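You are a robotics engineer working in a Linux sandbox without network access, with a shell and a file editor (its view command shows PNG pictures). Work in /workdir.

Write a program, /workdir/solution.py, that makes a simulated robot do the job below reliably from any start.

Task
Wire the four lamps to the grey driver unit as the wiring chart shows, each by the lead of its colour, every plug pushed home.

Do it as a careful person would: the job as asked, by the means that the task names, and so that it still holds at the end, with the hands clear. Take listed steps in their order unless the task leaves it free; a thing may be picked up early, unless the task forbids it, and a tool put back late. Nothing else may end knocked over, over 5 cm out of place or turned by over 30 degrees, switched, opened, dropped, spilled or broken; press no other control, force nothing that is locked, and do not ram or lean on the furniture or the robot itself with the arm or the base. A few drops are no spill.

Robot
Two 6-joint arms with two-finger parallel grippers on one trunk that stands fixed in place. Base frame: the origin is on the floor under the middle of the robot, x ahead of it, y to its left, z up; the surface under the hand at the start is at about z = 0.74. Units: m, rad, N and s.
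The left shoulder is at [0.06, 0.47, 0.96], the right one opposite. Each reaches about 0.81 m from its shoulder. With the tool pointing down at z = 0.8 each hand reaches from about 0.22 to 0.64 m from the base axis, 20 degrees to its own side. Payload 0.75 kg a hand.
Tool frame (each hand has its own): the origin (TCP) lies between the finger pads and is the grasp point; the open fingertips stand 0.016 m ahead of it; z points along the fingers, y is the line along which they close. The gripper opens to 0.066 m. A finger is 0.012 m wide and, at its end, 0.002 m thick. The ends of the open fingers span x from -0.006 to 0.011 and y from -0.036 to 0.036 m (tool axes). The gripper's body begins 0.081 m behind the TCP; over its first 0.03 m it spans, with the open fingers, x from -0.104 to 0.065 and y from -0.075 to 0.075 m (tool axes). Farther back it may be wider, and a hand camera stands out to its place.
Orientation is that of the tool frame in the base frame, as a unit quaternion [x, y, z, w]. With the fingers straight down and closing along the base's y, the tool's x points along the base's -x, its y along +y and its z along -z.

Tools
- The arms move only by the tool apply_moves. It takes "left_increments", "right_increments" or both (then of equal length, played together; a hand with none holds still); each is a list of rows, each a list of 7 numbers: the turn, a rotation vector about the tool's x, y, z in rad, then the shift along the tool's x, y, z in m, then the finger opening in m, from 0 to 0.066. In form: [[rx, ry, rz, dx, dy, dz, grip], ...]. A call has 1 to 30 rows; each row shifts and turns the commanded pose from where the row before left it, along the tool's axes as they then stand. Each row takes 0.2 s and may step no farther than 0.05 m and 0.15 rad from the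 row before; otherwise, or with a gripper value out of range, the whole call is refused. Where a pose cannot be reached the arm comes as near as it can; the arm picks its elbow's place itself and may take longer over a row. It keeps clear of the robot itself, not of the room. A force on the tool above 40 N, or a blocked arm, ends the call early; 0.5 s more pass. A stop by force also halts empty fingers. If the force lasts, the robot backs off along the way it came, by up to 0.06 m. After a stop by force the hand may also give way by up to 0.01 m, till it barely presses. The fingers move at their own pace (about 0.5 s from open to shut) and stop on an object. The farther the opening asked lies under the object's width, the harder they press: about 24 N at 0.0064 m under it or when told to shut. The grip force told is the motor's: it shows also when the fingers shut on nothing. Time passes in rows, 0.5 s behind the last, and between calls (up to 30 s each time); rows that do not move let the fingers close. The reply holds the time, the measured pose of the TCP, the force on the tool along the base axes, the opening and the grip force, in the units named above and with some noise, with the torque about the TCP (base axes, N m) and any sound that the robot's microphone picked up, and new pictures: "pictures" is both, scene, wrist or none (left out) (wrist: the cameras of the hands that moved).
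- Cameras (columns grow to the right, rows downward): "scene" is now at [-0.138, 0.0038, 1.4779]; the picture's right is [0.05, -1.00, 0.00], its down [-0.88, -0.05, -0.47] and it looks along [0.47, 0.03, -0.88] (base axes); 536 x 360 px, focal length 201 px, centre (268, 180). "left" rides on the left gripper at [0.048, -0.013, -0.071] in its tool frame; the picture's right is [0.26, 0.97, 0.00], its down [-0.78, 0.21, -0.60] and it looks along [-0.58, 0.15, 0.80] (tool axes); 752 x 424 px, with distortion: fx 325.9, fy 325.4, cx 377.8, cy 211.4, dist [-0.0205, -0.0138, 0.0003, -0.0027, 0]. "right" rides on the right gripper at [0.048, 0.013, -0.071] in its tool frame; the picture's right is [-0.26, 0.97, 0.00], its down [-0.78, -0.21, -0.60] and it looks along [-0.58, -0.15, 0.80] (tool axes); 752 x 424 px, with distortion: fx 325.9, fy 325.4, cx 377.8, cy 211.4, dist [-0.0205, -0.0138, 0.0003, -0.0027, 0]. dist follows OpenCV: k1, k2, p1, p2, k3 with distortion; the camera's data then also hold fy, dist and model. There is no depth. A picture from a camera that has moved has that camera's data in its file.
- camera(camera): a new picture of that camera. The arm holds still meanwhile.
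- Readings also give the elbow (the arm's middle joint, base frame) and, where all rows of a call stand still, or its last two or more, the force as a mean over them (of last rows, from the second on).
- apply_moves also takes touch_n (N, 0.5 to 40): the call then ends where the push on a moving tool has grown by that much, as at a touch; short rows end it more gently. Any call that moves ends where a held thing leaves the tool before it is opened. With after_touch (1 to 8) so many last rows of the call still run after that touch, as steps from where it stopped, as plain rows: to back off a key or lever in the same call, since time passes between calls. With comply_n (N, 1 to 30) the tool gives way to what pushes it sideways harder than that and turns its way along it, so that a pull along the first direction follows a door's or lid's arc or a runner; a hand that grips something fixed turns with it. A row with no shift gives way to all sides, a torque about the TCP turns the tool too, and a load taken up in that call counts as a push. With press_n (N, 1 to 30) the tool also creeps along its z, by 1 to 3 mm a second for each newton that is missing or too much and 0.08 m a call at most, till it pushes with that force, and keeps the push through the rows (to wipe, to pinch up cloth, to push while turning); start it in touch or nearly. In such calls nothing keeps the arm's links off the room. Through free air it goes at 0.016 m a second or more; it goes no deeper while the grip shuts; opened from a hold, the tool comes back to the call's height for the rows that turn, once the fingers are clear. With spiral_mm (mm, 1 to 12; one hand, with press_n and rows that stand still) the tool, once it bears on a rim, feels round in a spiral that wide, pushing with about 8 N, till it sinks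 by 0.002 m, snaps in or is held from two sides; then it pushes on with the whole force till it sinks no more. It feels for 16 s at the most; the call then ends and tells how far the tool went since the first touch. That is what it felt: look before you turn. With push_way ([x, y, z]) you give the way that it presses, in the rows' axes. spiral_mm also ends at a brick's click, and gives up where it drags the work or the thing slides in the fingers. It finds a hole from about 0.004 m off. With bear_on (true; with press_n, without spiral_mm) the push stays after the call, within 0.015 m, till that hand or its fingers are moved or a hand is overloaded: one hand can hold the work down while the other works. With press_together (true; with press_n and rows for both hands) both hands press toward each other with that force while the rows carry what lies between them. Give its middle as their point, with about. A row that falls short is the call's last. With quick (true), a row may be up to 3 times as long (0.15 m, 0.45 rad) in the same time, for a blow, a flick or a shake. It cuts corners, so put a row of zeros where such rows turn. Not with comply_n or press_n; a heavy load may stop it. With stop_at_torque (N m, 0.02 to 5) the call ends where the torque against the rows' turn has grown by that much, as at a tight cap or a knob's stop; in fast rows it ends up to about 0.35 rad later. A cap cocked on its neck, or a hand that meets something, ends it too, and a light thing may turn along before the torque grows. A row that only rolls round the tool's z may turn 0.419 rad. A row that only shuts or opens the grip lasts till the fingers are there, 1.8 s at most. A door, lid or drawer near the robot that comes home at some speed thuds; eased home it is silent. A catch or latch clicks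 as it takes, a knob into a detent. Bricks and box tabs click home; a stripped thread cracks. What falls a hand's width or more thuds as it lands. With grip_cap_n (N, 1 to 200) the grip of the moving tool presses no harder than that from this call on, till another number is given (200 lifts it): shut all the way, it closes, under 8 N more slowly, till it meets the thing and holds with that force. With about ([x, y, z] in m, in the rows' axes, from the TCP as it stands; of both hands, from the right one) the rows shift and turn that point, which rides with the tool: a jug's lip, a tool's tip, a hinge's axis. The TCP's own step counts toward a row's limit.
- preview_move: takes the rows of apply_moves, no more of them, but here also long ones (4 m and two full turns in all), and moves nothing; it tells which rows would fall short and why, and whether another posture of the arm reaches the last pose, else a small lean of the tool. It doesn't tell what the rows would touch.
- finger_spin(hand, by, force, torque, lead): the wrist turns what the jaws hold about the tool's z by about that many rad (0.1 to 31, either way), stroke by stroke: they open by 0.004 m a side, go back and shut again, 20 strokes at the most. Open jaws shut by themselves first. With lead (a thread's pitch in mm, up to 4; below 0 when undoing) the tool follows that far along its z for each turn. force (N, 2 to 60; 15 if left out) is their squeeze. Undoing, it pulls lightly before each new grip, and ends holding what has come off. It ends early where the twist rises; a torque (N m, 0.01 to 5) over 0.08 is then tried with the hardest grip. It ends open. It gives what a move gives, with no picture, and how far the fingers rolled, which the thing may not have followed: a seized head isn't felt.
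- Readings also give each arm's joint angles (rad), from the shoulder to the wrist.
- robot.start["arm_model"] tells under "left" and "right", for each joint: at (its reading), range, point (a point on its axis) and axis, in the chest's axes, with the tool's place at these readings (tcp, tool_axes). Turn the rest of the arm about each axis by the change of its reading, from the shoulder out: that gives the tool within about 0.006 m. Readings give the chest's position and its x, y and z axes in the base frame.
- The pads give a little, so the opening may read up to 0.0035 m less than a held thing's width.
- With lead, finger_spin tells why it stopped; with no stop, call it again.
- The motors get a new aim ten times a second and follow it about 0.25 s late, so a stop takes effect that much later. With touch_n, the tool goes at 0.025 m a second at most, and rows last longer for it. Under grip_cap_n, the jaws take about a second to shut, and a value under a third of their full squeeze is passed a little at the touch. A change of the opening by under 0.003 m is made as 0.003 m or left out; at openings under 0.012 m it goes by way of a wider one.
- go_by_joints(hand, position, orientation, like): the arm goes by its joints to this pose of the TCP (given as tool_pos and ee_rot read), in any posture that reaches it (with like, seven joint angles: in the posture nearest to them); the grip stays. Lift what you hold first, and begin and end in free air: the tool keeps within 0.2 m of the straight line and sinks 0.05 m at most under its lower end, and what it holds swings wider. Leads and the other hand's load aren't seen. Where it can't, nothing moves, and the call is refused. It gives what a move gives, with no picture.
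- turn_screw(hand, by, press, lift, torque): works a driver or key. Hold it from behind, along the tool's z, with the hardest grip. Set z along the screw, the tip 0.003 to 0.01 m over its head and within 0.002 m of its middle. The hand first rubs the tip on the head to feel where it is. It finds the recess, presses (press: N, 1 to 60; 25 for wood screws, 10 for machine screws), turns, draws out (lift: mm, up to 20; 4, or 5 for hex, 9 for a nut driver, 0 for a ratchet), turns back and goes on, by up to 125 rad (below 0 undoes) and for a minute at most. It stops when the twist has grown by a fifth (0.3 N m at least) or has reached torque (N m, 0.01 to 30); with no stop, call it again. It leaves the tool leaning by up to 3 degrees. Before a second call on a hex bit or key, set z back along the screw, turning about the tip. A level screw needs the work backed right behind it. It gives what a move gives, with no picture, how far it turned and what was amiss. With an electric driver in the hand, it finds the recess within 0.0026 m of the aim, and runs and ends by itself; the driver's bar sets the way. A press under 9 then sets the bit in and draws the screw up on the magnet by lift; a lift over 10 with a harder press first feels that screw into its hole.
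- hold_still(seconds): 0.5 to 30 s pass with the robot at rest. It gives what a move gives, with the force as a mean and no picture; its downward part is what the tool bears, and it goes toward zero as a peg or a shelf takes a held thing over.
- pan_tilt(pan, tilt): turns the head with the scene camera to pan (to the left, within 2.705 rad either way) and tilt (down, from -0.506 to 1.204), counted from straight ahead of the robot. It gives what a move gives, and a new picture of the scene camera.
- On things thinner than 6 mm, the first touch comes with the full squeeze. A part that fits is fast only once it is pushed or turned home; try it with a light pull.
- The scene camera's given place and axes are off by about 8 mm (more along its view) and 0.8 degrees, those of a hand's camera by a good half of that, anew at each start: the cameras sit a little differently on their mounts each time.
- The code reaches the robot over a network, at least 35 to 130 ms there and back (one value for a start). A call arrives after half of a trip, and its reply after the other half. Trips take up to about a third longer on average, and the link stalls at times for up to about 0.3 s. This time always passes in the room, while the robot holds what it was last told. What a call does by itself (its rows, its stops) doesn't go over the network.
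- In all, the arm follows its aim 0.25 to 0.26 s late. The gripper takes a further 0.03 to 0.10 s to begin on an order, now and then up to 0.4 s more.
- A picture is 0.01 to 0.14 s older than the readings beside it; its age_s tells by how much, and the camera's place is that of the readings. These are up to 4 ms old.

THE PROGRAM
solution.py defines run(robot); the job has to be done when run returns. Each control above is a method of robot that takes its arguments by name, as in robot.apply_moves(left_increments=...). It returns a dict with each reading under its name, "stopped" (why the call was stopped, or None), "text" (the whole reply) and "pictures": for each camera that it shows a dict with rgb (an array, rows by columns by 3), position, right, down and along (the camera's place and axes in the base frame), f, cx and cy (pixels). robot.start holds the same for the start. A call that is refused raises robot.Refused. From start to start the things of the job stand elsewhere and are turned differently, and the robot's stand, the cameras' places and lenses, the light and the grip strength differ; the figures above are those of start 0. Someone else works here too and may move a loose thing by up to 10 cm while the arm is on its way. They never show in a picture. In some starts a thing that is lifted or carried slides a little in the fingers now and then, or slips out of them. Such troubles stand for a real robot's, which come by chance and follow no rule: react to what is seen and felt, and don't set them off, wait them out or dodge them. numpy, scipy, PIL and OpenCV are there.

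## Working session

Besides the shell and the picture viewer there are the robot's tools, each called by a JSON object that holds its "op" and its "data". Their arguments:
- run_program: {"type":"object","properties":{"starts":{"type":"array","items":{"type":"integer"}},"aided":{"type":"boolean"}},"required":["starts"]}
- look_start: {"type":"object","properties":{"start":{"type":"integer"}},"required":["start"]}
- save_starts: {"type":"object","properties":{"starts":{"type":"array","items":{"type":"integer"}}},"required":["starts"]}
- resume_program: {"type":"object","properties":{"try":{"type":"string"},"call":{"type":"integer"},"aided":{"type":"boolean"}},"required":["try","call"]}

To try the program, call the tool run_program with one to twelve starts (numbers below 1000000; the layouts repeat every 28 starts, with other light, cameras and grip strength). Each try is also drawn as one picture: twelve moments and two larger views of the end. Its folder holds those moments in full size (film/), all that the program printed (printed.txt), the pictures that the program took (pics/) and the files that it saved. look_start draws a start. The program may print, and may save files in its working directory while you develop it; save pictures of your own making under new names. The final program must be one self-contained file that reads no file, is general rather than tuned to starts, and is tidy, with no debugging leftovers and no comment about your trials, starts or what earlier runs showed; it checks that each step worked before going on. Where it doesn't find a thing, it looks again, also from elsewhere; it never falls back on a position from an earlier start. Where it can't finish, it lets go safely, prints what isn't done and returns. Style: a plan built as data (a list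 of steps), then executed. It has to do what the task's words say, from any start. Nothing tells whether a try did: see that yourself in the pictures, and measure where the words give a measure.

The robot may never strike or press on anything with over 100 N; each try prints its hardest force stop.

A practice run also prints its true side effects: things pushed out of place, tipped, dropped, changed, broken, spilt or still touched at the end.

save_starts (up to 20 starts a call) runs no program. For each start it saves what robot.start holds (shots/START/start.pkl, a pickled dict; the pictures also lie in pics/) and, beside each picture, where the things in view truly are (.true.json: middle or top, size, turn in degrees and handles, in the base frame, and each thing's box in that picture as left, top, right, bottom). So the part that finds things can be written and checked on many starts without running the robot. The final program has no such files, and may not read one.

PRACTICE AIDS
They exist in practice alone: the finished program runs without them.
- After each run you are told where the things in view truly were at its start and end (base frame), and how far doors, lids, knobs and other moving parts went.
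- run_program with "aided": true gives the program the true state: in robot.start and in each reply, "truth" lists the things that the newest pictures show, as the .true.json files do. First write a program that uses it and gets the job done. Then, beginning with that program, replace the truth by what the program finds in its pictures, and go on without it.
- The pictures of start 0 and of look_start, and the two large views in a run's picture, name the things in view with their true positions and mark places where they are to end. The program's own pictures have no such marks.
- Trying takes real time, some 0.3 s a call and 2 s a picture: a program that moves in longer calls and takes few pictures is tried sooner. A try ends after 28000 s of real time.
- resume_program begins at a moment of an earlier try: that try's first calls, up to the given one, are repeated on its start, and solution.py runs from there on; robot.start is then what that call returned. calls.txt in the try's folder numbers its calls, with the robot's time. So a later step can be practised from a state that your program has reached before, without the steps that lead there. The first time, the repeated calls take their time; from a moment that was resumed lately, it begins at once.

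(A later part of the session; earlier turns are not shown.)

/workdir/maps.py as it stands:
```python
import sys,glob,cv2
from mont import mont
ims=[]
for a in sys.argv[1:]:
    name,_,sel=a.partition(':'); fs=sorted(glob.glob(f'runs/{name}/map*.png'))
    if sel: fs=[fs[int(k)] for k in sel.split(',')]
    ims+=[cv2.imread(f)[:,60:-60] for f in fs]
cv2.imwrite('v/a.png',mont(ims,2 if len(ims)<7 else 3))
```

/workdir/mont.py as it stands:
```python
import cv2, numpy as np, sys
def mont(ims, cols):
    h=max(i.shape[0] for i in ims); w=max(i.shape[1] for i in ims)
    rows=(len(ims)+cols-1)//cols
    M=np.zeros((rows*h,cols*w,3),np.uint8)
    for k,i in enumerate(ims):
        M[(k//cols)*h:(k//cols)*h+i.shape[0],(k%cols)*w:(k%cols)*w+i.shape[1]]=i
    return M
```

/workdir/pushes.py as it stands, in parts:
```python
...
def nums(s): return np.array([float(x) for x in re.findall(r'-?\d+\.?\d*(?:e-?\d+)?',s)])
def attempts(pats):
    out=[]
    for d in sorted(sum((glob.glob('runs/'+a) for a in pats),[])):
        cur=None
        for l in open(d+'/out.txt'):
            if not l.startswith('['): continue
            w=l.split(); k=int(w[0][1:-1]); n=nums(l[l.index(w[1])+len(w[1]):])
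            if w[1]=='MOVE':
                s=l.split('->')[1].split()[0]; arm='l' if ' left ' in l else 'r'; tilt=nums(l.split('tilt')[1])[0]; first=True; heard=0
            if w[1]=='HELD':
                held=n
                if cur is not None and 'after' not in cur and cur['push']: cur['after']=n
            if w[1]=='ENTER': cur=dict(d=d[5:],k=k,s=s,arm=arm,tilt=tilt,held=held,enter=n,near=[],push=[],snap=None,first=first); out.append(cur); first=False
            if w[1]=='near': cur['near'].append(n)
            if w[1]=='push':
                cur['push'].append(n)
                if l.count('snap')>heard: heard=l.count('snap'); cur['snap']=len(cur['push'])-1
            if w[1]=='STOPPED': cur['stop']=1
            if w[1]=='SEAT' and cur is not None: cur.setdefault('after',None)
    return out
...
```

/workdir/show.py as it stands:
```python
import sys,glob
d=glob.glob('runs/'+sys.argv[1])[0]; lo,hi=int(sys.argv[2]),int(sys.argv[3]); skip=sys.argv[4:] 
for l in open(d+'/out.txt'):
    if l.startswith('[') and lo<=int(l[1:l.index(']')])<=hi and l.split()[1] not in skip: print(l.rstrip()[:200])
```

```bash
cd /workdir && cat > t23.py <<'E'
from pushes import *
import collections
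rows=[]
for d in sorted(glob.glob('runs/019*')):
    P={int(l[1:l.index(']')]):nums(l[l.index('PARAM'):]) for l in open(d+'/out.txt') if ' PARAM ' in l}
    for a in attempts([d[5:]]):
        if a['snap'] is None or a['held'][0]<0.8 or not a['first']: continue
        par=P[a['k']+7]; F0=np.mean([n[7:10] for n in a['near'][2:5]],0); p=a['push'][a['snap']]; q=a['push'][a['snap']-1]
        t=np.radians(a['tilt']); low=(a['held'][4]-10.5)*np.cos(t)+(a['held'][2]-2)*np.sin(t)
        rows.append([*par,p[0],*(F0-q[10:13]),*q[1:4],np.linalg.norm(p[10:13]),low,a['enter'][-1],max(np.linalg.norm(x[10:13]) for x in a['push'])])
R=np.array(rows); print(len(R))
print('par, n, force, Fx Fy Fz, depth y z, reading, low, stretch, maxread')
for j,name in enumerate(('down','radial','seen')):
    for v in np.unique(R[:,j]): m=R[:,j]==v; print(name,v,m.sum(),R[m,3:].mean(0),R[m,3].std().round(1))
print(np.percentile(R[:,11],[5,25,50,75,95]),np.percentile(R[:,13],[50,90,100]))
E
python t23.py; for s in 36 40 42 43; do grep SEAT runs/019_start$s/out.txt | awk '{printf "%s %s %s %s %s | ", $1,$3,$4,$5,$6} END {print ""}' | tr -d '[]' | cut -c1-900; done
```

```text
91
par, n, force, Fx Fy Fz, depth y z, reading, low, stretch, maxread
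down 0.05 35 [19.1 14.7 -0.8  0.1  6.3  0.1  0.1 24.1  3.3  0.5 27.1] 2.1
down 0.2 23 [18.3 13.3  0.2 -2.8  6.2 -0.1  0.0 22.8  2.8  0.5 25.7] 1.5
down 0.35 33 [18.1 13.8  0.0 -5.1  6.4 -0.1 -0.0 22.1  3.5  0.5 26.3] 1.4
radial 0.1 36 [18.6 13.9 -0.2 -2.5  6.5 -0.0  0.0 22.4  3.4  0.5 25.7] 1.8
radial 0.3 29 [18.3 13.7  0.0 -2.5  6.3 -0.1 -0.0 22.8  3.0  0.5 26.2] 1.9
radial 0.55 26 [18.7 14.7 -0.6 -2.6  6.1  0.0  0.1 24.2  3.4  0.5 27.8] 1.7
seen 0.0 44 [18.4 13.8 -0.4 -2.9  6.5 -0.1  0.0 23.0  3.4  0.5 26.4] 1.9
seen 1.0 47 [18.7 14.2 -0.1 -2.2  6.1  0.0  0.1 23.1  3.1  0.5 26.5] 1.7
[ 1.6  2.4  3.1  3.9  5.5] [ 26.1  30.2  35.7]
96 4 0.986  0.4658 | 136 2 0.947  0.618 | 177 A 0.973  0.0323 | 217 C 0.911  0.2 | 257 1 0.978  0.2826 | 323 B 0.972  0.314 | 366 D 0.955  0.3052 | 408 3 0.982  0.281 | 411 1 0.972  0.2375 | 413 2 0.935 -1.3 -0.7 | 415 A 0.978 -1.1 -1. | 417 B 0.978 -0.365 -0.596 | 419 C 0.983 -2.3 -0.3 | 421 D 0.971  0.2245 | 424 3 0.981  0.3196 | 426 4 0.981 -0.0747 0.3991 | 520 4 0.975 -0.1918 0.3862 | 522 3 0.982  0.3127 | 524 D 0.994 -0.8808 -0.0356 | 526 C 0.994 -0.5574 -0.153 | 529 B 0.975 -0.7985 -0.5369 | 531 A 0.963 -1.2 -0.7 | 533 2 0.95 -0.9356 -0.7972 | 535 1 0.955 -0.1482 -0.3417 | 537 1 0.966 -0.2561 -0.3321 | 539 2 0.944 -1.2 -0.7 | 541 A 0.979 -1.4 -0.6 | 543 B 0.975 -0.5776 -0.4837 | 545 C 0.972 -0.6616 0.176 | 547 D 0.988 -0.9895 0.1358 | 550 3 0.988  0.1342 | 552 4 0.976 -0.1444 0.2238 | 
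94 2 0.958  0.4131 | 133 4 0.976  0.3414 | 173 A 0.988 -0.2401 -0.6918 | 216 1 0.944 -0.3927 -0.2898 | 257 C 0.958 -0.3502 0.7784 | 297 D 0.98  0.2498 | 399 B 0.0 -2.3 -0. | 462 B 0.994  0.3083 | 542 3 0.863  0.4039 | 545 1 0.946 -0.317 -0.8471 | 547 2 0.96 -0.0071 -0.6677 | 549 A 0.985 -1.7 -0.6 | 551 B 0.994 -0.3579 0.1005 | 553 C 0.981 -3.5 -1.1 | 555 D 0.993 -3.6 0. | 558 3 0.866  0.4893 | 560 4 0.978 -2.5 1.7 | 592 4 0.974  0.0261 | 594 3 0.87 -0.3807 0.278 | 597 B 0.993 -0.0793 -0.2334 | 599 A 0.982 -2.1 -0.8 | 601 2 0.95  0.0101 | 603 1 0.962 -0.6088 -0.8842 | 639 4 0.974  0.2631 | 641 3 0.828 -0.5493 0.4881 | 644 B 0.994 -0.2377 -0.0916 | 646 A 0.973 -0.1956 -0.0417 | 648 2 0.965  0.0937 | 650 1 0.97 -0.6364 -0.953 | 685 4 0.983 -0.0948 0.1683 | 687 3 0.83 -0.6174 0.487 | 689 C 0.982 -0.0082 0.1643 | 692 B 0.995 -0.0584 -0.2022 | 694 A 0.976 -0.5444 0.1403 | 696 2 0.957 -0.154 -0
95 2 0.946  0.3321 | 136 4 0.981  0.4599 | 177 D 0.991 -1.4 -0. | 218 1 0.97  0.5923 | 279 A 0.959 -0.7 -1.9 | 322 B 0.99 -0.2 -1.1 | 366 C 0.856 -0.4 -1.1 | 433 3 0.985  0.7156 | 436 1 0.974 -1.2 -2.3 | 438 2 0.938 -0.1028 -0.8192 | 440 A 0.966 -2.2 -1.8 | 442 B 0.902 -0.9669 -0.9777 | 444 C 0.873 -1.8 -1.4 | 447 D 0.649 -1.3 -0.2 | 449 3 0.99  0.4268 | 451 4 0.986 -0. 1. | 487 4 0.988 -0.038 0.8373 | 489 3 0.986  0.2363 | 491 D 0.768 -0.7526 -0.2544 | 493 C 0.861 -0.5803 -0.9279 | 495 B 0.839 -1.8 -0.5 | 497 A 0.99 -0.8374 -0.5693 | 500 2 0.945 -0.0266 -0.5612 | 502 1 0.975 -1. -1.9 | 504 1 0.979 -1.3 -1.6 | 506 2 0.943  0.0045 | 508 A 0.981 -0.6726 -0.1837 | 510 B 0.875 -2.2 0. | 512 C 0.86 -1.8 -1.1 | 515 D 0.783 -0.5258 -0.0868 | 517 3 0.986  0.0653 | 519 4 0.981 -0.2 1.1 | 543 4 0.988 -0.2582 0.7836 | 545 3 0.985  0.0433 | 547 D 0.993 -0.8407 0.0669 | 549 C 0.985 -2. 1.1 | 551 B 0.
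95 C 0.991  0.3819 | 137 4 0.967  0.2313 | 179 1 0.995  0.4879 | 219 D 0.988  0.4895 | 261 3 0.984  0.2464 | 303 A 0.973 -0.1231 -0.4789 | 345 2 0.94 -0.9 -1.6 | 422 B 0.945 -0.4819 0.032 | 424 1 0.981 -2.3 -2.2 | 426 2 0.852 -1.1 -1.2 | 428 A 0.885 -1.5 0.4 | 430 B 0.933 -0.6683 -0.1377 | 433 C 0.993 -0.6402 -0.1163 | 435 D 0.994  0.1831 | 437 3 0.988  0.4779 | 439 4 0.975 -0.0673 0.3571 | 476 4 0.985 -0.1241 0.5643 | 478 3 0.982 -0.2221 0.2266 | 480 D 0.996  0.2774 | 482 C 0.991 -0.6995 -0.2462 | 484 B 0.993 -0.6293 0.228 | 486 A 0.883 -1.3 -0.2 | 489 2 0.946 -1. -1.2 | 491 1 0.985  0.7472 | 493 1 0.986  0.7985 | 495 2 0.942 -1.4 -1.3 | 497 A 0.898 -1.7 0.3 | 499 B 0.995 -0.6693 -0.0759 | 502 C 0.993 -0.9227 -0.29 | 504 D 0.987  0.3125 | 506 3 0.982  0.6581 | 508 4 0.966  0.0649 | 
```

```bash
cd /workdir && cat runs/019_start47/out.txt | cut -c1-200 | head; python show.py 019_start38 348 370 | cut -c1-200; python maps.py 019_start38:6,7,8 019_start40:6 019_start37:6,7
```

```text
[25] CAL left 12 46 [ 0.4962  0.0823  0.7807 -0.0065] [-0.   0.4 -0.4  1.2  1.6 -3.6 -0.2  0.   0.3] [ 0.0035 -0.0011 -0.0009]
[50] CAL right 12 34 [0.5008 0.0868 0.7828 0.0059] [-0.2 -0.4  0.1  0.9  0.4  1.7  0.5 -0.2  0.1] [-0.0003 -0.0007  0.0018]
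[68] calls 68 real 401 cpu 66 clock 187.0
[351] FITS red 1 [([0.191, 0.273, 0.746], 110, 0.99), ([0.523, -0.322, 0.744], -80, 0.44), ([0.523, -0.295, 0.745], 79, 0.29), ([0.193, 0.249, 0.744], -96, 0.27)]
[351] FITS yellow 0 []
[351] FITS green 0 []
[351] FITS blue 0 []
[368] FITS red 1 [([0.191, 0.273, 0.746], 110, 0.97), ([0.523, -0.322, 0.744], -85, 0.3), ([0.524, -0.295, 0.745], 81, 0.23), ([0.194, 0.252, 0.744], -92, 0.33)]
[368] FITS yellow 0 []
[368] FITS green 0 []
[368] FITS blue 0 []
[370] calls 370 real 1124 cpu 81 clock 586.6
```

View /workdir/v/a.png

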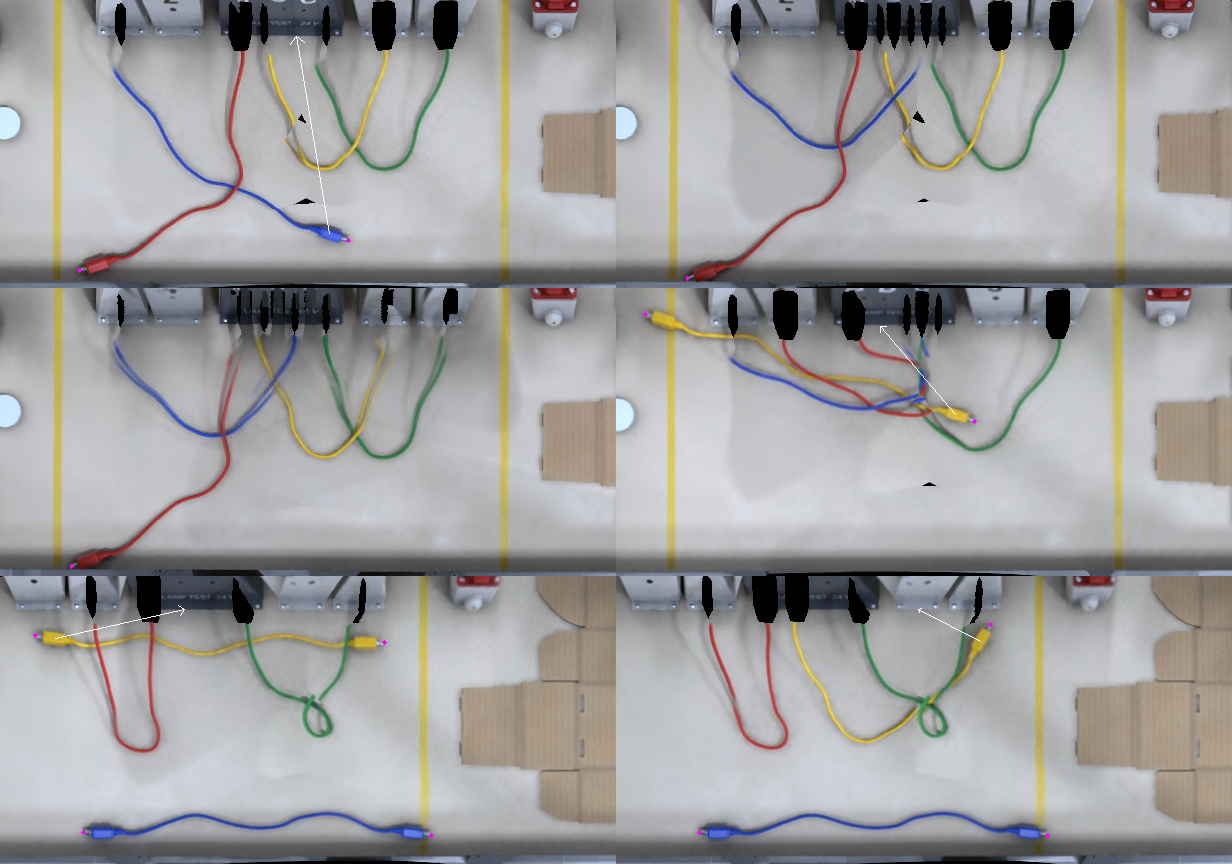

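```bash
cd /workdir && wc -l src/*.py && cat src/a_core.py
```

```text
  267 src/a_core.py
  182 src/b_rig.py
  220 src/c_plug.py
   39 src/d_chart.py
  210 src/e_choose.py
  414 src/f_job.py
   38 src/z_rec.py
 1370 total
"""Wire the four lamps to the driver unit as the wiring chart shows."""
import contextlib
import itertools
from dataclasses import dataclass

import cv2
import numpy as np
from scipy.optimize import least_squares
from scipy.spatial.transform import Rotation

MM = 0.001
EX, EY, EZ = np.eye(3)
SIDES = {"left": 1, "right": -1}
JOINTS = [0, 1, 3, 4, 5, 6]  # the joint readings that belong to real joints
OPEN = 0.066
WRIST = 0.2  # behind the tool point
REACH = 0.592  # of the wrist from the shoulder, short of a straight arm
STIFFNESS = np.array([78.0, 215.0, 220.0, 47.0, 90.0, 47.0])  # of the joints, in N m per rad

# One finger as a wedge in the tool frame, y counted outward from its pad.
FINGER = MM * np.array([(7.2, 0.5, 18.8), (7.2, 2.5, 18.8), (-2.2, 0.5, 17.4), (-2.2, 2.5, 17.4),
                        (-27, 7, -50), (18, 12, -50), (28, 31, -50), (-27, 45, -50)])


class Failed(Exception):
    """A step did not work; the message says how."""


# ---------------------------------------------------------------- geometry

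def turn(vector):
    return cv2.Rodrigues(np.asarray(vector, float))[0]


def turn_vector(matrix):
    return Rotation.from_matrix(matrix).as_rotvec()


def attitude(yaw=0.0, tilt=0.0, roll=0.0):
    """Tool axes, fingers down, then tilted ahead, rolled and yawed (degrees)."""
    yaw, tilt, roll = np.radians([yaw, tilt, roll])
    return turn(EZ * yaw) @ turn(EX * roll) @ turn(-EY * tilt) @ np.diag([-1.0, 1.0, -1.0])


def unit(vector):
    return vector / np.linalg.norm(vector, axis=-1, keepdims=True)


def plane_grid(corner, across, down, size, step):
    """Points of a picture-like grid on a plane; size is (columns, rows)."""
    u, v = np.meshgrid(np.arange(size[0]) * step, np.arange(size[1]) * step)
    return corner + u[..., None] * across + v[..., None] * down


class Chain:
    """Kinematics of one arm."""

    def __init__(self, model, chest):
        self.home = np.array(model["at"])[JOINTS]
        self.limits = np.array(model["range"])[JOINTS]
        self.points = np.array(model["point"])[JOINTS] + chest
        self.axes = unit(np.array(model["axis"])[JOINTS])
        self.tcp = np.array(model["tcp"]) + chest
        self.tool = Rotation.from_matrix(np.array(model["tool_axes"]).T).as_matrix()

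    def links(self, q):
        """Tool position and axes, and each joint's point and axis."""
        R, t, points, axes = np.eye(3), np.zeros(3), [], []
        for point, axis, angle in zip(self.points, self.axes, q - self.home):
            points.append(R @ point + t)
            axes.append(R @ axis)
            R = R @ turn(axis * angle)
            t = points[-1] - R @ point
        return R @ self.tcp + t, R @ self.tool, np.array(points), np.array(axes)

    def pose(self, q):
        return self.links(q)[:2]

    def jacobian(self, q):
        p, R, points, axes = self.links(q)
        return p, R, np.vstack([np.cross(axes, p - points).T, axes.T])

    def solve(self, p, R, q):
        """Joint angles near q that give the pose, or None."""
        for _ in range(40):
            at, axes, J = self.jacobian(q)
            error = np.r_[p - at, turn_vector(R @ axes.T)]
            if np.abs(error).max() < 1e-6:
                return q
            step = np.linalg.solve(J.T @ J + 1e-6 * np.eye(6), J.T @ error)
            q = q + step * min(1.0, 0.4 / np.abs(step).max())
        return None


class View:
    """A picture of a hand camera, placed by its arm's present calibration."""

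    def __init__(self, arm, picture):
        self.arm, self.q, self.opening = arm, arm.q, arm.opening
        self.rgb = picture["rgb"]
        self.focal = np.array([picture["f"], picture["fy"]])
        self.centre = np.array([picture["cx"], picture["cy"]]) - 0.5
        self.lens = picture["dist"]
        self.marks = {}
        self.place(arm.errors)

    def place(self, errors):
        self.tcp, self.tool = self.arm.chain.pose(self.q + errors[:6])
        offset, axes = self.arm.mount
        self.position = self.tcp + self.tool @ (offset + errors[9:12])
        self.axes = self.tool @ turn(errors[6:9]) @ axes

    def project(self, points):
        local = (points - self.position) @ self.axes
        depth = np.maximum(local[..., 2], 1e-3)
        x, y = local[..., 0] / depth, local[..., 1] / depth
        k1, k2, p1, p2 = self.lens[:4]
        r2 = np.minimum(x * x + y * y, 2.5)
        radial = 1 + k1 * r2 + k2 * r2 * r2
        x, y = np.clip(x, -9, 9), np.clip(y, -9, 9)
        return self.centre + self.focal * np.stack([
            x * radial + 2 * p1 * x * y + p2 * (r2 + 2 * x * x),
            y * radial + 2 * p2 * x * y + p1 * (r2 + 2 * y * y)], -1)

    def finger(self, side):
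        return self.tcp + (FINGER + EY * self.opening / 2) * [1, side, 1] @ self.tool.T

    def free(self, margin, blockers=None):
        """Mask of the pixels clear of the blockers (convex point sets; both fingers if left out)."""
        mask = np.ones(self.rgb.shape[:2], np.uint8)
        for points in [self.finger(1), self.finger(-1)] if blockers is None else blockers:
            cv2.fillConvexPoly(mask, cv2.convexHull(np.round(self.project(points)).astype(np.int32)), 0)
        return cv2.erode(mask, np.ones((2 * margin + 1,) * 2, np.uint8))

    def sample(self, image, points):
        """An image of this view's size, read where the view shows a grid of points."""
        pixels = self.project(points).astype(np.float32)
        return cv2.remap(image.astype(np.float32), pixels, None, cv2.INTER_LINEAR)

    def unwarp(self, grid, margin=4):
        """The colours at the grid's points, and which of the points are seen."""
        return self.sample(self.rgb, grid), self.sample(self.free(margin), grid) > 0.99


# -------------------------------------------------------------------- arms

class Arm:
    """One arm. Poses given to it and read from it are true, calibrated poses."""

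    def __init__(self, robot, name):
        start = robot.start
        self.robot, self.name, self.side = robot, name, SIDES[name]
        self.chain = Chain(start["arm_model"][name], np.array(start["chest position"]))
        self.errors = np.zeros(12)  # six joint offsets, the camera's turn and its shift
        self.table_colour = None  # as this arm's camera shows it
        self.heard = ""
        self.take(start)
        self.command, self.grip = self.read, OPEN
        picture, (p, R) = start["pictures"][name], self.read
        axes = np.array([picture["right"], picture["down"], picture["along"]]).T
        self.mount = R.T @ (picture["position"] - p), Rotation.from_matrix(R.T @ axes).as_matrix()

    def take(self, reply):
        def get(key):
            return np.array(reply[f"{self.name}_{key}"])
        self.read = get("tool_pos"), Rotation.from_quat(get("ee_rot")).as_matrix()
        angles = get("joint angles")[JOINTS]
        refined = self.chain.solve(*self.read, angles)
        self.q = angles if refined is None or np.abs(refined - angles).max() > 0.03 else refined
        self.force, self.opening = get("force"), float(get("opening"))

    @property
    def pose(self):
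        return self.chain.pose(self.q + self.errors[:6])

    @property
    def lag(self):
        """How far the commanded position lies ahead of the tool."""
        return self.command[0] - self.read[0]

    @property
    def trail(self):
        """How far each joint lies behind its command."""
        commanded = self.chain.solve(*self.command, self.q)
        return np.zeros(6) if commanded is None else commanded - self.q

    def stretch(self, p, R):
        """From the shoulder to where the wrist has to be for a pose."""
        return p - WRIST * R[:, 2] - self.chain.points[1]

    def within_reach(self, p, R):
        """The position, drawn toward the shoulder if the arm would be all but straight."""
        wrist = self.stretch(p, R)
        return p - unit(wrist) * max(0.0, np.linalg.norm(wrist) - REACH + 0.006)

    def posture(self, p, R):
        """True joint angles for a pose, elbow up, or None where there is little margin."""
        wrist = self.stretch(p, R)
        if np.linalg.norm(wrist) > REACH:
            return None
        bearing = -self.side * np.arctan2(wrist[1], wrist[0])
        yaw = np.arctan2(-R[0, 1], R[1, 1])
        q = self.chain.solve(p, R, np.array([bearing, 0.6, 1.4, 0.0, 1.1, bearing + self.side * yaw]))
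        if q is None:
            return None
        q[5] = (q[5] + np.pi) % (2 * np.pi) - np.pi
        inside = (q > self.chain.limits[:, 0] + 0.1) & (q < self.chain.limits[:, 1] - 0.1)
        return q if inside.all() and q[4] > 0.25 else None

    def rows_to(self, p, R, pace):
        """Rows that bring the commanded pose, as the motors count it, straight to p, R."""
        at, axes = self.command
        spin = turn_vector(axes.T @ R)
        count = int(np.ceil(max(np.linalg.norm(p - at) / pace, np.linalg.norm(spin) / 0.148, 1e-9)))
        rows = []
        for _ in range(count):
            rows.append([*(spin / count).tolist(), *(axes.T @ (p - at) / count).tolist(), self.grip])
            axes = axes @ turn(spin / count)
        self.command = p, R
        return rows

    def play(self, rows, **options):
        """Run rows and return the last reply; raises Failed if the robot broke them off."""
        for first in range(0, len(rows), 30):
            reply = self.robot.apply_moves(**{f"{self.name}_increments": rows[first:first + 30]}, **options)
            self.take(reply)
            self.heard += "".join(line for line in reply["text"].splitlines() if line.startswith("heard"))
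            if reply["stopped"] or "out of reach" in reply["text"]:
                self.command = self.read
                raise Failed(f"the {self.name} hand was stopped: {reply['stopped'] or 'out of reach'}")
        return reply

    def go(self, *poses, pace=0.035):
        """Move through the poses in straight lines, turning the way the joints would."""
        rows, q = [], self.q + self.errors[:6]
        for p, R in poses:
            at, goal = self.chain.pose(q)[0], self.posture(p, R)
            if goal is None:
                raise Failed(f"the {self.name} hand cannot reach {np.round(p, 3)}")
            count = int(max(np.linalg.norm(p - at) / pace, np.abs(goal - q).max() / 0.12)) + 1
            for share in np.arange(1, count + 1) / count:
                between = q + share * (goal - q)
                axes = self.chain.pose(between)[1]
                straight = self.chain.solve(self.within_reach(at + share * (p - at), axes), axes, between)
                rows += self.rows_to(*self.chain.pose((between if straight is None else straight)
                                                      - self.errors[:6]), 0.049)
            q = goal
        self.play(rows)

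    def shift(self, step, pace=0.02):
        """Shift the commanded position."""
        self.play(self.rows_to(self.command[0] + step, self.command[1], pace))

    def bear(self, q, trail, force):
        """Push with a force from the joint angles q: each soft joint is led by its share of the load."""
        lead = self.chain.jacobian(q)[2][:3].T @ force / STIFFNESS
        start = self.q + self.trail
        count = int(np.abs(q + trail + lead - start).max() / 0.012) + 1
        self.play([row for between in np.linspace(start, q + trail + lead, count + 1)[1:]
                   for row in self.rows_to(*self.chain.pose(between), 0.049)])

        self.grip = opening
        self.play([[0.0] * 6 + [opening]] * 2)

    def look(self):
        return View(self, self.play([[0.0] * 6 + [self.grip]], pictures="wrist")["pictures"][self.name])
```

```bash
cd /workdir && cat src/b_rig.py src/d_chart.py
```

```text
# ------------------------------------------------- the driver and the lamps

# How far each socket lies to the left of the driver's middle.
SOCKETS = {"1": 0.2, "2": 0.13, "A": 0.054, "B": 0.018,
           "C": -0.018, "D": -0.054, "3": -0.13, "4": -0.2}
SOCKET_HEIGHT = 0.0415  # above the table
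LABEL_RISE = 0.0225  # from a socket up to the middle of its label
TABLE_ABOUT = 0.74

# Pen strokes of the printed characters, in hundredths of their height.
STROKES = {
    "1": [[(-22, 34), (3, 44), (3, -40)], [(-23, -40), (28, -40)]],
    "2": [[(-25, 31), (-15, 42), (6, 44), (20, 37), (23, 21), (16, 6), (-17, -22), (-27, -41),
           (26, -41)]],
    "3": [[(-25, 31), (-14, 42), (12, 42), (23, 25), (12, 3), (-5, 2), (12, 1), (26, -20),
           (17, -39), (-10, -42), (-26, -29)]],
    "4": [[(17, -41), (17, 44), (9, 42), (-30, -21), (32, -21)]],
    "A": [[(-35, -41), (-6, 42), (6, 42), (36, -41)], [(-24, -15), (24, -15)]],
    "B": [[(-33, 3), (15, 3), (31, 21), (28, 36), (11, 43), (-34, 43), (-34, -40), (15, -40),
           (35, -31), (36, -13), (16, 3)]],
    "C": [[(34, 29), (18, 41), (-7, 42), (-27, 33), (-36, 12), (-33, -20), (-19, -36), (2, -42),
           (21, -38), (34, -25)]],
    "D": [[(-34, 42), (7, 42), (29, 28), (36, 0), (27, -27), (7, -40), (-34, -41), (-34, 42)]],
}


def glyph(name, height, size, blur):
    """A character's ink, centred on a canvas of (columns, rows); all in pixels."""
    fine = 8
    canvas = np.zeros((size[1] * fine, size[0] * fine), np.uint8)
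    middle = (np.array(size) * fine - 1) / 2
    for stroke in STROKES[name]:
        points = middle + np.array(stroke) * [1, -1] * height * fine / 100
        cv2.polylines(canvas, [np.round(points * 16).astype(np.int32)], False, 255,
                      round(0.18 * height * fine), cv2.LINE_AA, 4)
    ink = cv2.resize(canvas.astype(np.float32) / 255, size, interpolation=cv2.INTER_AREA)
    return cv2.GaussianBlur(ink, (0, 0), blur)


def label_picture(name, step):
    """A socket's label: dark on a lamp, light on the driver."""
    height, shade = (0.0215, -1) if name.isdigit() else (0.019, 1)
    half = round(0.012 / step)
    return shade * glyph(name, height / step, (2 * half + 1,) * 2, max(0.7, 0.6 * MM / step))


def correlate(image, seen, template, least_seen):
    """Normalised correlation over the seen pixels; zero where too little is seen."""
    def total(a, b):
        return cv2.matchTemplate(a.astype(np.float32), b.astype(np.float32), cv2.TM_CCORR)
    image = (image - image.mean()) * seen
    ones = np.ones_like(template)
    count = np.maximum(total(seen, ones), 1)
    mean_image, mean_template = total(image, ones) / count, total(seen, template) / count
    spread_image = total(image ** 2, ones) / count - mean_image ** 2
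    spread_template = total(seen, template ** 2) / count - mean_template ** 2
    shared = total(image, template) / count - mean_image * mean_template
    score = shared / np.sqrt(np.maximum(spread_image, 4) * np.maximum(spread_template, 0.01))
    return score * (count >= least_seen * template.size)


def peak(score):
    """Height and sub-pixel (column, row) of the best score; height 0 if it lies on the border."""
    row, column = np.unravel_index(score.argmax(), score.shape)
    if not (0 < row < score.shape[0] - 1 and 0 < column < score.shape[1] - 1):
        return 0.0, np.zeros(2)
    lines = score[row, column - 1:column + 2], score[row - 1:row + 2, column]
    if min(line.min() for line in lines) <= 0:
        return 0.0, np.zeros(2)
    offset = [(a - c) / (2 * (a - 2 * b + c) - 1e-9) for a, b, c in lines]
    return float(score[row, column]), np.array([column, row]) + offset


def search_plane(view, middle, across, down, template, step, reach, least_seen=0.9):
    """Score and place of the template on a plane, within reach of where it is expected."""
    border = round(reach / step)
    size = np.array(template.shape[::-1]) + 2 * border
    half = (size - 1) / 2 * step
    colours, seen = view.unwarp(plane_grid(middle - half[0] * across - half[1] * down,
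                                           across, down, size, step))
    if not seen.any():
        return 0.0, middle
    score, at = peak(correlate(colours.mean(2), seen, template, least_seen))
    return score, middle + (at[0] - border) * step * across + (at[1] - border) * step * down


class Rig:
    """The row of driver and lamps: the middle of its sockets and the way it faces."""

    def __init__(self, numbers):
        self.numbers = np.array(numbers, float)
        self.middle, self.yaw = self.numbers[:3], self.numbers[3]
        self.axes = turn(EZ * self.yaw)
        self.inward, self.leftward, _ = self.axes.T
        self.table = self.middle[2] - SOCKET_HEIGHT

    def socket(self, name):
        return self.middle + SOCKETS[name] * self.leftward

    def label(self, name):
        return self.socket(name) + LABEL_RISE * EZ

    def mark_labels(self, view, reach):
        """Note in the view at which pixels it shows the labels."""
        view.marks = {}
        for name in SOCKETS:
            if unit(self.label(name) - view.position) @ self.inward > 0.4:
                score, at = search_plane(view, self.label(name), -self.leftward, -EZ,
                                         label_picture(name, 0.5 * MM), 0.5 * MM, reach)
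                if score > 0.72:
                    view.marks[name] = view.project(at)


def spot_labels(view):
    """Search a whole picture for the row of labels; note them and return a rough Rig, or None."""
    step, width, height = 1.25 * MM, 800, 120
    templates = {name: label_picture(name, step) for name in SOCKETS}
    half, best = len(templates["A"]) // 2, (0.0,)
    for depth in np.arange(0.42, 0.61, 0.02):
        grid = plane_grid(np.array([depth, 0.5, TABLE_ABOUT + 0.14]), -EY, -EZ, (width, height), step)
        colours, seen = view.unwarp(grid, margin=12)
        scores = {name: correlate(colours.mean(2), seen, template, 0.85)
                  for name, template in templates.items()}
        votes = {name: cv2.dilate(np.maximum(score - 0.5, 0), np.ones((5, 7)))
                 for name, score in scores.items()}
        for slope in np.linspace(-0.12, 0.12, 9):
            shifts = {name: np.round(np.array([1, slope]) * SOCKETS[name] / step) for name in SOCKETS}
            total = sum(cv2.warpAffine(votes[name], np.c_[np.eye(2), shifts[name]], votes[name].shape[::-1])
                        for name in SOCKETS)
            if total.max() > best[0]:
                best = total.max(), np.array(cv2.minMaxLoc(total)[3]), shifts, scores, grid
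    if best[0] < 0.8:
        return None
    _, middle, shifts, scores, grid = best
    for name, score in scores.items():
        column, row = np.maximum(middle - shifts[name] - 4, 0).astype(int)
        window = score[row:row + 9, column:column + 9]
        if window.size and window.max() > 0.65:
            across, down = cv2.minMaxLoc(window)[3]
            view.marks[name] = view.project(grid[row + down + half, column + across + half])
    if len(view.marks) < 3:
        view.marks = {}
        return None
    x, y, _ = grid[middle[1] + half, middle[0] + half]
    return Rig([x, y, TABLE_ABOUT + SOCKET_HEIGHT, 0.0])


def calibrate(rig, arms, views):
    """Fit the rig's place and the arms' errors to the labels marked in the views."""
    spread = np.r_[np.radians([0.7, 0.5, 0.5, 2.5, 1.5, 1.5, 0.5, 0.5, 0.4]), [0.003] * 3]
    scale = np.r_[0.01, 0.01, 0.002, 0.05, np.tile(spread, len(arms))]
    marked = [view for view in views if view.marks]

    def misfit(scaled):
        numbers = scaled * scale
        trial = Rig(numbers[:4])
        parts = [[(trial.table - TABLE_ABOUT) / scale[2]], scaled[3:]]
        for view in marked:
            view.place(numbers[4:].reshape(-1, 12)[arms.index(view.arm)])
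            points = np.array([trial.label(name) for name in view.marks])
            noise = np.hypot(0.3, 0.08 / np.linalg.norm(points - view.position, axis=1))
            errors = (view.project(points) - list(view.marks.values())) / noise[:, None]
            parts.append((errors / (1 + (errors / 3) ** 2) ** 0.25).ravel())
        return np.concatenate(parts)

    start = np.concatenate([rig.numbers] + [arm.errors for arm in arms])
    numbers = least_squares(misfit, start / scale, max_nfev=30, ftol=1e-4).x * scale
    for arm, errors in zip(arms, numbers[4:].reshape(-1, 12)):
        arm.errors = errors
    for view in views:
        view.place(view.arm.errors)
    return Rig(numbers[:4])


def viewpoint(arm, target, R, distance, below=0.0):
    """Tool pose from which the camera shows the target, so many degrees under its axis."""
    offset, axes = arm.mount
    _, down, along = (R @ axes).T
    ray = along * np.cos(np.radians(below)) - down * np.sin(np.radians(below))
    return target - distance * ray - R @ offset, R


# -------------------------------------------------------- the wiring chart

CHART_UP = unit(np.array([0.58, 0.0, 1.0]))
CHART_FOOT = np.array([0.1565, 0.0, 0.0185])  # from the middle of the sockets
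CHART_ROWS = (0.215, 0.156, 0.098, 0.039)  # how far up the board each coloured bar lies


def read_chart(rig, views):
    """The lead colour that the chart gives each socket, or None if it is not all legible."""
    def character(names, place, height):
        scores = dict.fromkeys(names, 0.0)
        for name, view in itertools.product(names, views):
            if unit(place - view.position) @ view.axes[:, 2] > 0.6:
                ink = -glyph(name, height / MM, (round(1.05 * height / MM), round(1.4 * height / MM)), 0.9)
                score, _ = search_plane(view, place, -rig.leftward, -CHART_UP, ink, MM, 0.007)
                scores[name] = max(scores[name], score)
        best = max(scores, key=scores.get)
        return best if scores[best] > 0.8 else None

    def bar(place):
        grid = plane_grid(place + 0.07 * rig.leftward + 0.008 * CHART_UP, -rig.leftward, -CHART_UP, (70, 8), 2 * MM)
        amounts = dict.fromkeys(COLOURS, 0.0)
        for view in views:
            colours, seen = view.unwarp(grid)
            for name, share in colour_shares(colours / view.arm.table_colour).items():
                amounts[name] += (share * seen).sum()
        best = max(amounts, key=amounts.get)
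        return best if amounts[best] > max(30, 0.7 * sum(amounts.values())) else None

    wiring = {}
    for rise in CHART_ROWS:
        middle = rig.middle + CHART_FOOT + rise * CHART_UP
        line = middle + 0.008 * CHART_UP
        colour = bar(middle)
        wiring[character("ABCD", line + 0.094 * rig.leftward, 0.0125)] = colour
        wiring[character("1234", line - 0.179 * rig.leftward, 0.017)] = colour
    return wiring if set(wiring) == set(SOCKETS) and set(wiring.values()) == set(COLOURS) else None
```

```bash
cd /workdir && cat src/c_plug.py
```

```text
# --------------------------------------------------------- leads and plugs

# The leads' colours, divided by the table's colour.
COLOURS = {"red": (0.98, 0.33, 0.35), "yellow": (1.1, 0.95, 0.25),
           "green": (0.31, 0.72, 0.44), "blue": (0.3, 0.46, 1.11)}
PLUG_HALF = 0.0065  # half the width of a plug's body
PIN_TIP = 0.025  # ahead of the plug's middle
PIN_LENGTH = 0.010


def plug_shape(front=15.0, rear=-12.1, half=6.4, radius=2.6, wide=4.45, narrow=3.0, end=-25.0):
    """Surface points of the rounded body and of the boot; x runs toward the pin."""
    ball = unit(np.array([p for p in itertools.product((0, 1, 2), repeat=3) if max(p) == 2], float))
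    body = [np.array([(front + rear) / 2, 0, 0]) + np.array(signs) * (
        np.array([(front - rear) / 2, half, half]) - radius + radius * ball)
        for signs in itertools.product((1, -1), repeat=3)]
    angles = np.linspace(0, 2 * np.pi, 24, endpoint=False)
    boot = [np.c_[np.full(24, x), r * np.cos(angles), r * np.sin(angles)]
            for x, r in ((rear, wide), (end, narrow))]
    return MM * np.concatenate(body), MM * np.concatenate(boot)


BODY, BOOT = plug_shape()


@dataclass(eq=False)
class Plug:
    colour: str
    middle: np.ndarray
    axes: np.ndarray  # columns: toward the pin, to its left, up
    match: float = 0.0  # how much of its outline the pictures bear out

    @property
    def tip(self):
        return self.middle + PIN_TIP * self.axes[:, 0]

    @property
    def heading(self):
        return np.degrees(np.arctan2(self.axes[1, 0], self.axes[0, 0]))

    def points(self, shape):
        return self.middle + shape @ self.axes.T

    def moved(self, change):
        """The plug shifted and turned along its own axes."""
        return Plug(self.colour, self.points(change[:3]), self.axes @ turn(change[3:]))

    def in_tool(self, p, R):
        """The plug in the frame of a tool at this pose."""
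        return Plug(self.colour, (self.middle - p) @ R, R.T @ self.axes, self.match)

    def in_room(self, p, R):
        """Where a held plug is when the tool has this pose."""
        return Plug(self.colour, p + R @ self.middle, R @ self.axes, self.match)

    def tool_pose(self, goal):
        """The tool pose that puts a held plug in the goal's place."""
        R = goal.axes @ self.axes.T
        return goal.middle - R @ self.middle, R


def tint(colours, name):
    """A linear measure of one lead colour: 1 on the lead, 0 on the table in any light."""
    way = np.array(COLOURS[name]) - np.mean(COLOURS[name])
    return colours @ (way / (way @ way))


def colour_shares(colours):
    """For each lead colour, how surely each pixel has it."""
    chroma = colours - colours.mean(-1, keepdims=True)
    strength = np.linalg.norm(chroma, axis=-1) + 1e-6
    shares = {}
    for name, colour in COLOURS.items():
        alike = chroma @ unit(np.array(colour) - np.mean(colour)) / strength
        vivid = tint(colours, name) * max(colour) / (colours.max(-1) + 0.02)
        low, high = (0.72, 0.88) if name == "yellow" else (0.35, 0.6)  # the table's tape is a paler yellow
        shares[name] = (np.clip((alike - 0.85) / 0.08, 0, 1) * np.clip((vivid - low) / (high - low), 0, 1)
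                        * np.clip(strength / 0.06 - 1, 0, 1)).astype(np.float32)
    return shares


class TableMap:
    """The table from above, put together from views."""

    STEP = 1.25 * MM

    def __init__(self, views, corner, size, blockers=()):
        self.corner = corner
        self.grid = plane_grid(corner, -EY, -EX, np.round(np.array(size) / self.STEP).astype(int), self.STEP)
        total, weights = 0.0, 0.0
        for view in views:
            free = view.free(4, [view.finger(1), view.finger(-1), *blockers])
            inset = cv2.distanceTransform(np.pad(free, 1), cv2.DIST_L2, 3)[1:-1, 1:-1]
            rays = view.position - self.grid
            distance = np.linalg.norm(rays, axis=2)
            weight = (view.sample(np.minimum(inset / 30, 1), self.grid) * rays[..., 2] / distance ** 2) ** 6
            total = total + weight[..., None] * view.sample(view.rgb, self.grid) / view.arm.table_colour
            weights = weights + weight
        self.seen = weights > 1e-9
        self.colours = (total / np.maximum(weights, 1e-12)[..., None]).astype(np.float32)
        self.shares = {name: share * self.seen for name, share in colour_shares(self.colours).items()}

    def read(self, image, points):
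        """An image of the map's size, read under a grid of points."""
        pixels = ((self.corner - points)[..., 1::-1] / self.STEP).astype(np.float32)
        return cv2.remap(image.astype(np.float32), pixels, None, cv2.INTER_LINEAR)

    def plugs(self, colour):
        """Places that look like a plug of this colour, best first."""
        own = self.shares[colour]
        others = np.max([share for name, share in self.shares.items() if name != colour], 0)
        rows, columns = np.nonzero(cv2.blur(own + 0.6 * others, (7, 7)) * (cv2.blur(own, (11, 11)) > 0.2) > 0.6)
        own, others = (np.lib.stride_tricks.sliding_window_view(np.pad(share, 22), (45, 45))[rows, columns]
                       .reshape(-1, 45 * 45) for share in (own, others))
        left, ahead = (values.reshape(-1, 1) for values in np.meshgrid(*[np.arange(22, -23, -1) * self.STEP / MM] * 2))
        headings = np.radians(np.arange(0, 360, 10))
        x = ahead * np.cos(headings) + left * np.sin(headings)
        y = np.abs(left * np.cos(headings) - ahead * np.sin(headings))
        body, boot, sides, front = (area / area.sum(0) for area in (
            (np.abs(x - 1.5) < 13) & (y < 6), (np.abs(x + 18) < 6) & (y < 3),
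            (np.abs(x + 2) < 20) & (np.abs(y - 11.5) < 2.5), (np.abs(x - 22) < 4) & (y < 7)))
        scores = (own + 0.4 * others) @ (0.8 * body + 0.2 * boot) - own @ (0.7 * sides + 0.5 * front)
        found = []
        while len(found) < 6 and scores.size and scores.max() > 0.55:
            k, heading = np.unravel_index(scores.argmax(), scores.shape)
            found.append(Plug(colour, self.grid[rows[k], columns[k]], turn(EZ * headings[heading]), scores.max()))
            scores[np.hypot(rows - rows[k], columns - columns[k]) < 0.022 / self.STEP] = 0
        return found


def outline(plug, view):
    """Points of the plug's shape on its outline in the view, with their pixels and outward normals."""
    shapes = BODY, BOOT
    projected = [view.project(plug.points(shape)).astype(np.float32) for shape in shapes]
    hulls = [cv2.convexHull(pixels, returnPoints=False)[:, 0] for pixels in projected]
    parts = []
    for shape, pixels, hull, other in zip(shapes, projected, hulls, (projected[1][hulls[1]], projected[0][hulls[0]])):
        ring = np.r_[hull, hull[0]]
        edges = np.diff(pixels[ring], axis=0)
        run = np.r_[0, np.cumsum(np.linalg.norm(edges, axis=1))]
        at = np.arange(0, run[-1], max(2.0, run[-1] / 400))
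        points = np.array([np.interp(at, run, values) for values in shape[ring].T]).T
        spots = view.project(plug.points(points))
        normals = unit(edges[np.searchsorted(run, at, "right") - 1][:, ::-1] * [1, -1])
        normals *= np.sign(np.sum(normals * (spots - pixels.mean(0)), 1))[:, None]
        keep = np.array([cv2.pointPolygonTest(other, tuple(spot), True) < -1.5 for spot in spots.tolist()], bool)
        keep &= points[:, 0] > BOOT[:, 0].min() + 1.5 * MM
        parts.append((points[keep], spots[keep], normals[keep]))
    return [np.concatenate(part) for part in zip(*parts)]


def find_edges(image, spots, normals, reach):
    """How far along each normal the colour ends, and how clear that end is (0 to 1)."""
    offsets = np.arange(-reach - 3, reach + 3.1, 0.5)
    pixels = (spots[:, None] + offsets[:, None] * normals[:, None]).astype(np.float32)
    profile = cv2.remap(image, pixels, None, cv2.INTER_LINEAR, borderMode=cv2.BORDER_REPLICATE)
    count = len(offsets) - 12
    inner, outer = (sum(profile[:, k:k + count] for k in ks) / 3 for ks in ((1, 2, 3), (9, 10, 11)))
    merit = (inner - outer) * (1 - 0.4 * (offsets[6:-6] / reach) ** 2) - 0.3 * np.maximum(outer, 0)
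    rows, best = np.arange(len(spots)), merit.argmax(1)
    inner, outer = inner[rows, best], outer[rows, best]
    fall = np.maximum(inner - outer, 1e-3)
    window = profile[rows[:, None], best[:, None] + np.arange(2, 11)]
    covered = np.clip((window - outer[:, None]) / fall[:, None], 0, 1).sum(1)
    return offsets[best + 6] + 0.5 * covered - 2.25, np.clip((fall - 0.08) / 0.2, 0, 1)


def fit_plug(guess, views, spread, held=False):
    """Fit a plug's outline to the views; spread tells how far it may lie from the guess."""
    images = [cv2.GaussianBlur(tint(view.rgb / view.arm.table_colour, guess.colour).astype(np.float32),
                               (0, 0), 0.7) for view in views]
    # A held plug lies in front of the finger that is farther from the camera.
    masks = [np.pad(view.free(2, [view.finger(-view.arm.side)] if held else None)[4:-4, 4:-4], 4)
             for view in views]
    change, match = np.zeros(6), 0.0
    for reach in (9, 7, 5, 4, 3, 2.5, 2.5):
        plug, slopes, gaps, clear, count = guess.moved(change), [], [], [], 0
        for view, image, mask in zip(views, images, masks):
            points, spots, normals = outline(plug, view)
            shown = view.sample(mask, plug.points(points)[None])[0] > 0.99 if len(points) else []
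            if np.sum(shown) < 8:
                continue
            points, spots, normals, count = points[shown], spots[shown], normals[shown], count + shown.sum()
            size = np.clip(0.1 / np.linalg.norm(plug.middle - view.position), 0.5, 1)
            gap, weight = find_edges(image, spots, normals, max(2.5, round(reach * size)))
            gaps.append(gap)
            clear.append(weight)
            slopes.append(np.array([np.sum((view.project(guess.moved(change + nudge).points(points)) - spots)
                                           * normals, 1) / 0.01 for nudge in 0.01 * np.diag(spread)]).T)
        if count < 20:
            return Plug(guess.colour, plug.middle, plug.axes)
        slopes, gaps, clear = (np.concatenate(part) for part in (slopes, gaps, clear))
        step = np.zeros(6)
        for _ in range(4):
            weights = clear / (1 + ((gaps - slopes @ step) / (0.3 * reach)) ** 2) ** 2
            weighted = slopes.T * weights
            step = np.linalg.solve(weighted @ slopes + np.eye(6), weighted @ gaps - change / spread)
        change = np.clip(change + step * spread, -3.5 * spread, 3.5 * spread)
        match = float(np.mean((clear > 0.3) * np.exp(-((gaps - slopes @ step) / 1.5) ** 2)))
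    plug = guess.moved(change)
    plug.match = match
    return plug


def best_fit(guess, views, spread, changes, held=False):
    """The best fit from a guess and, unless that fit is good, from changes of the guess."""
    best = fit_plug(guess, views, spread, held)
    for change in changes:
        if best.match < 0.85:
            best = max(best, fit_plug(guess.moved(np.array(change)), views, spread, held), key=lambda plug: plug.match)
    return best


def table_colour(views, rig):
    """The bare table's colour in the views of one camera."""
    grid = plane_grid(rig.middle + [-0.04, 0.25, -SOCKET_HEIGHT], -EY, -EX, (100, 48), 0.005)
    return np.median(np.concatenate([colours[seen] for colours, seen in
                                     (view.unwarp(grid) for view in views)]), 0)
```

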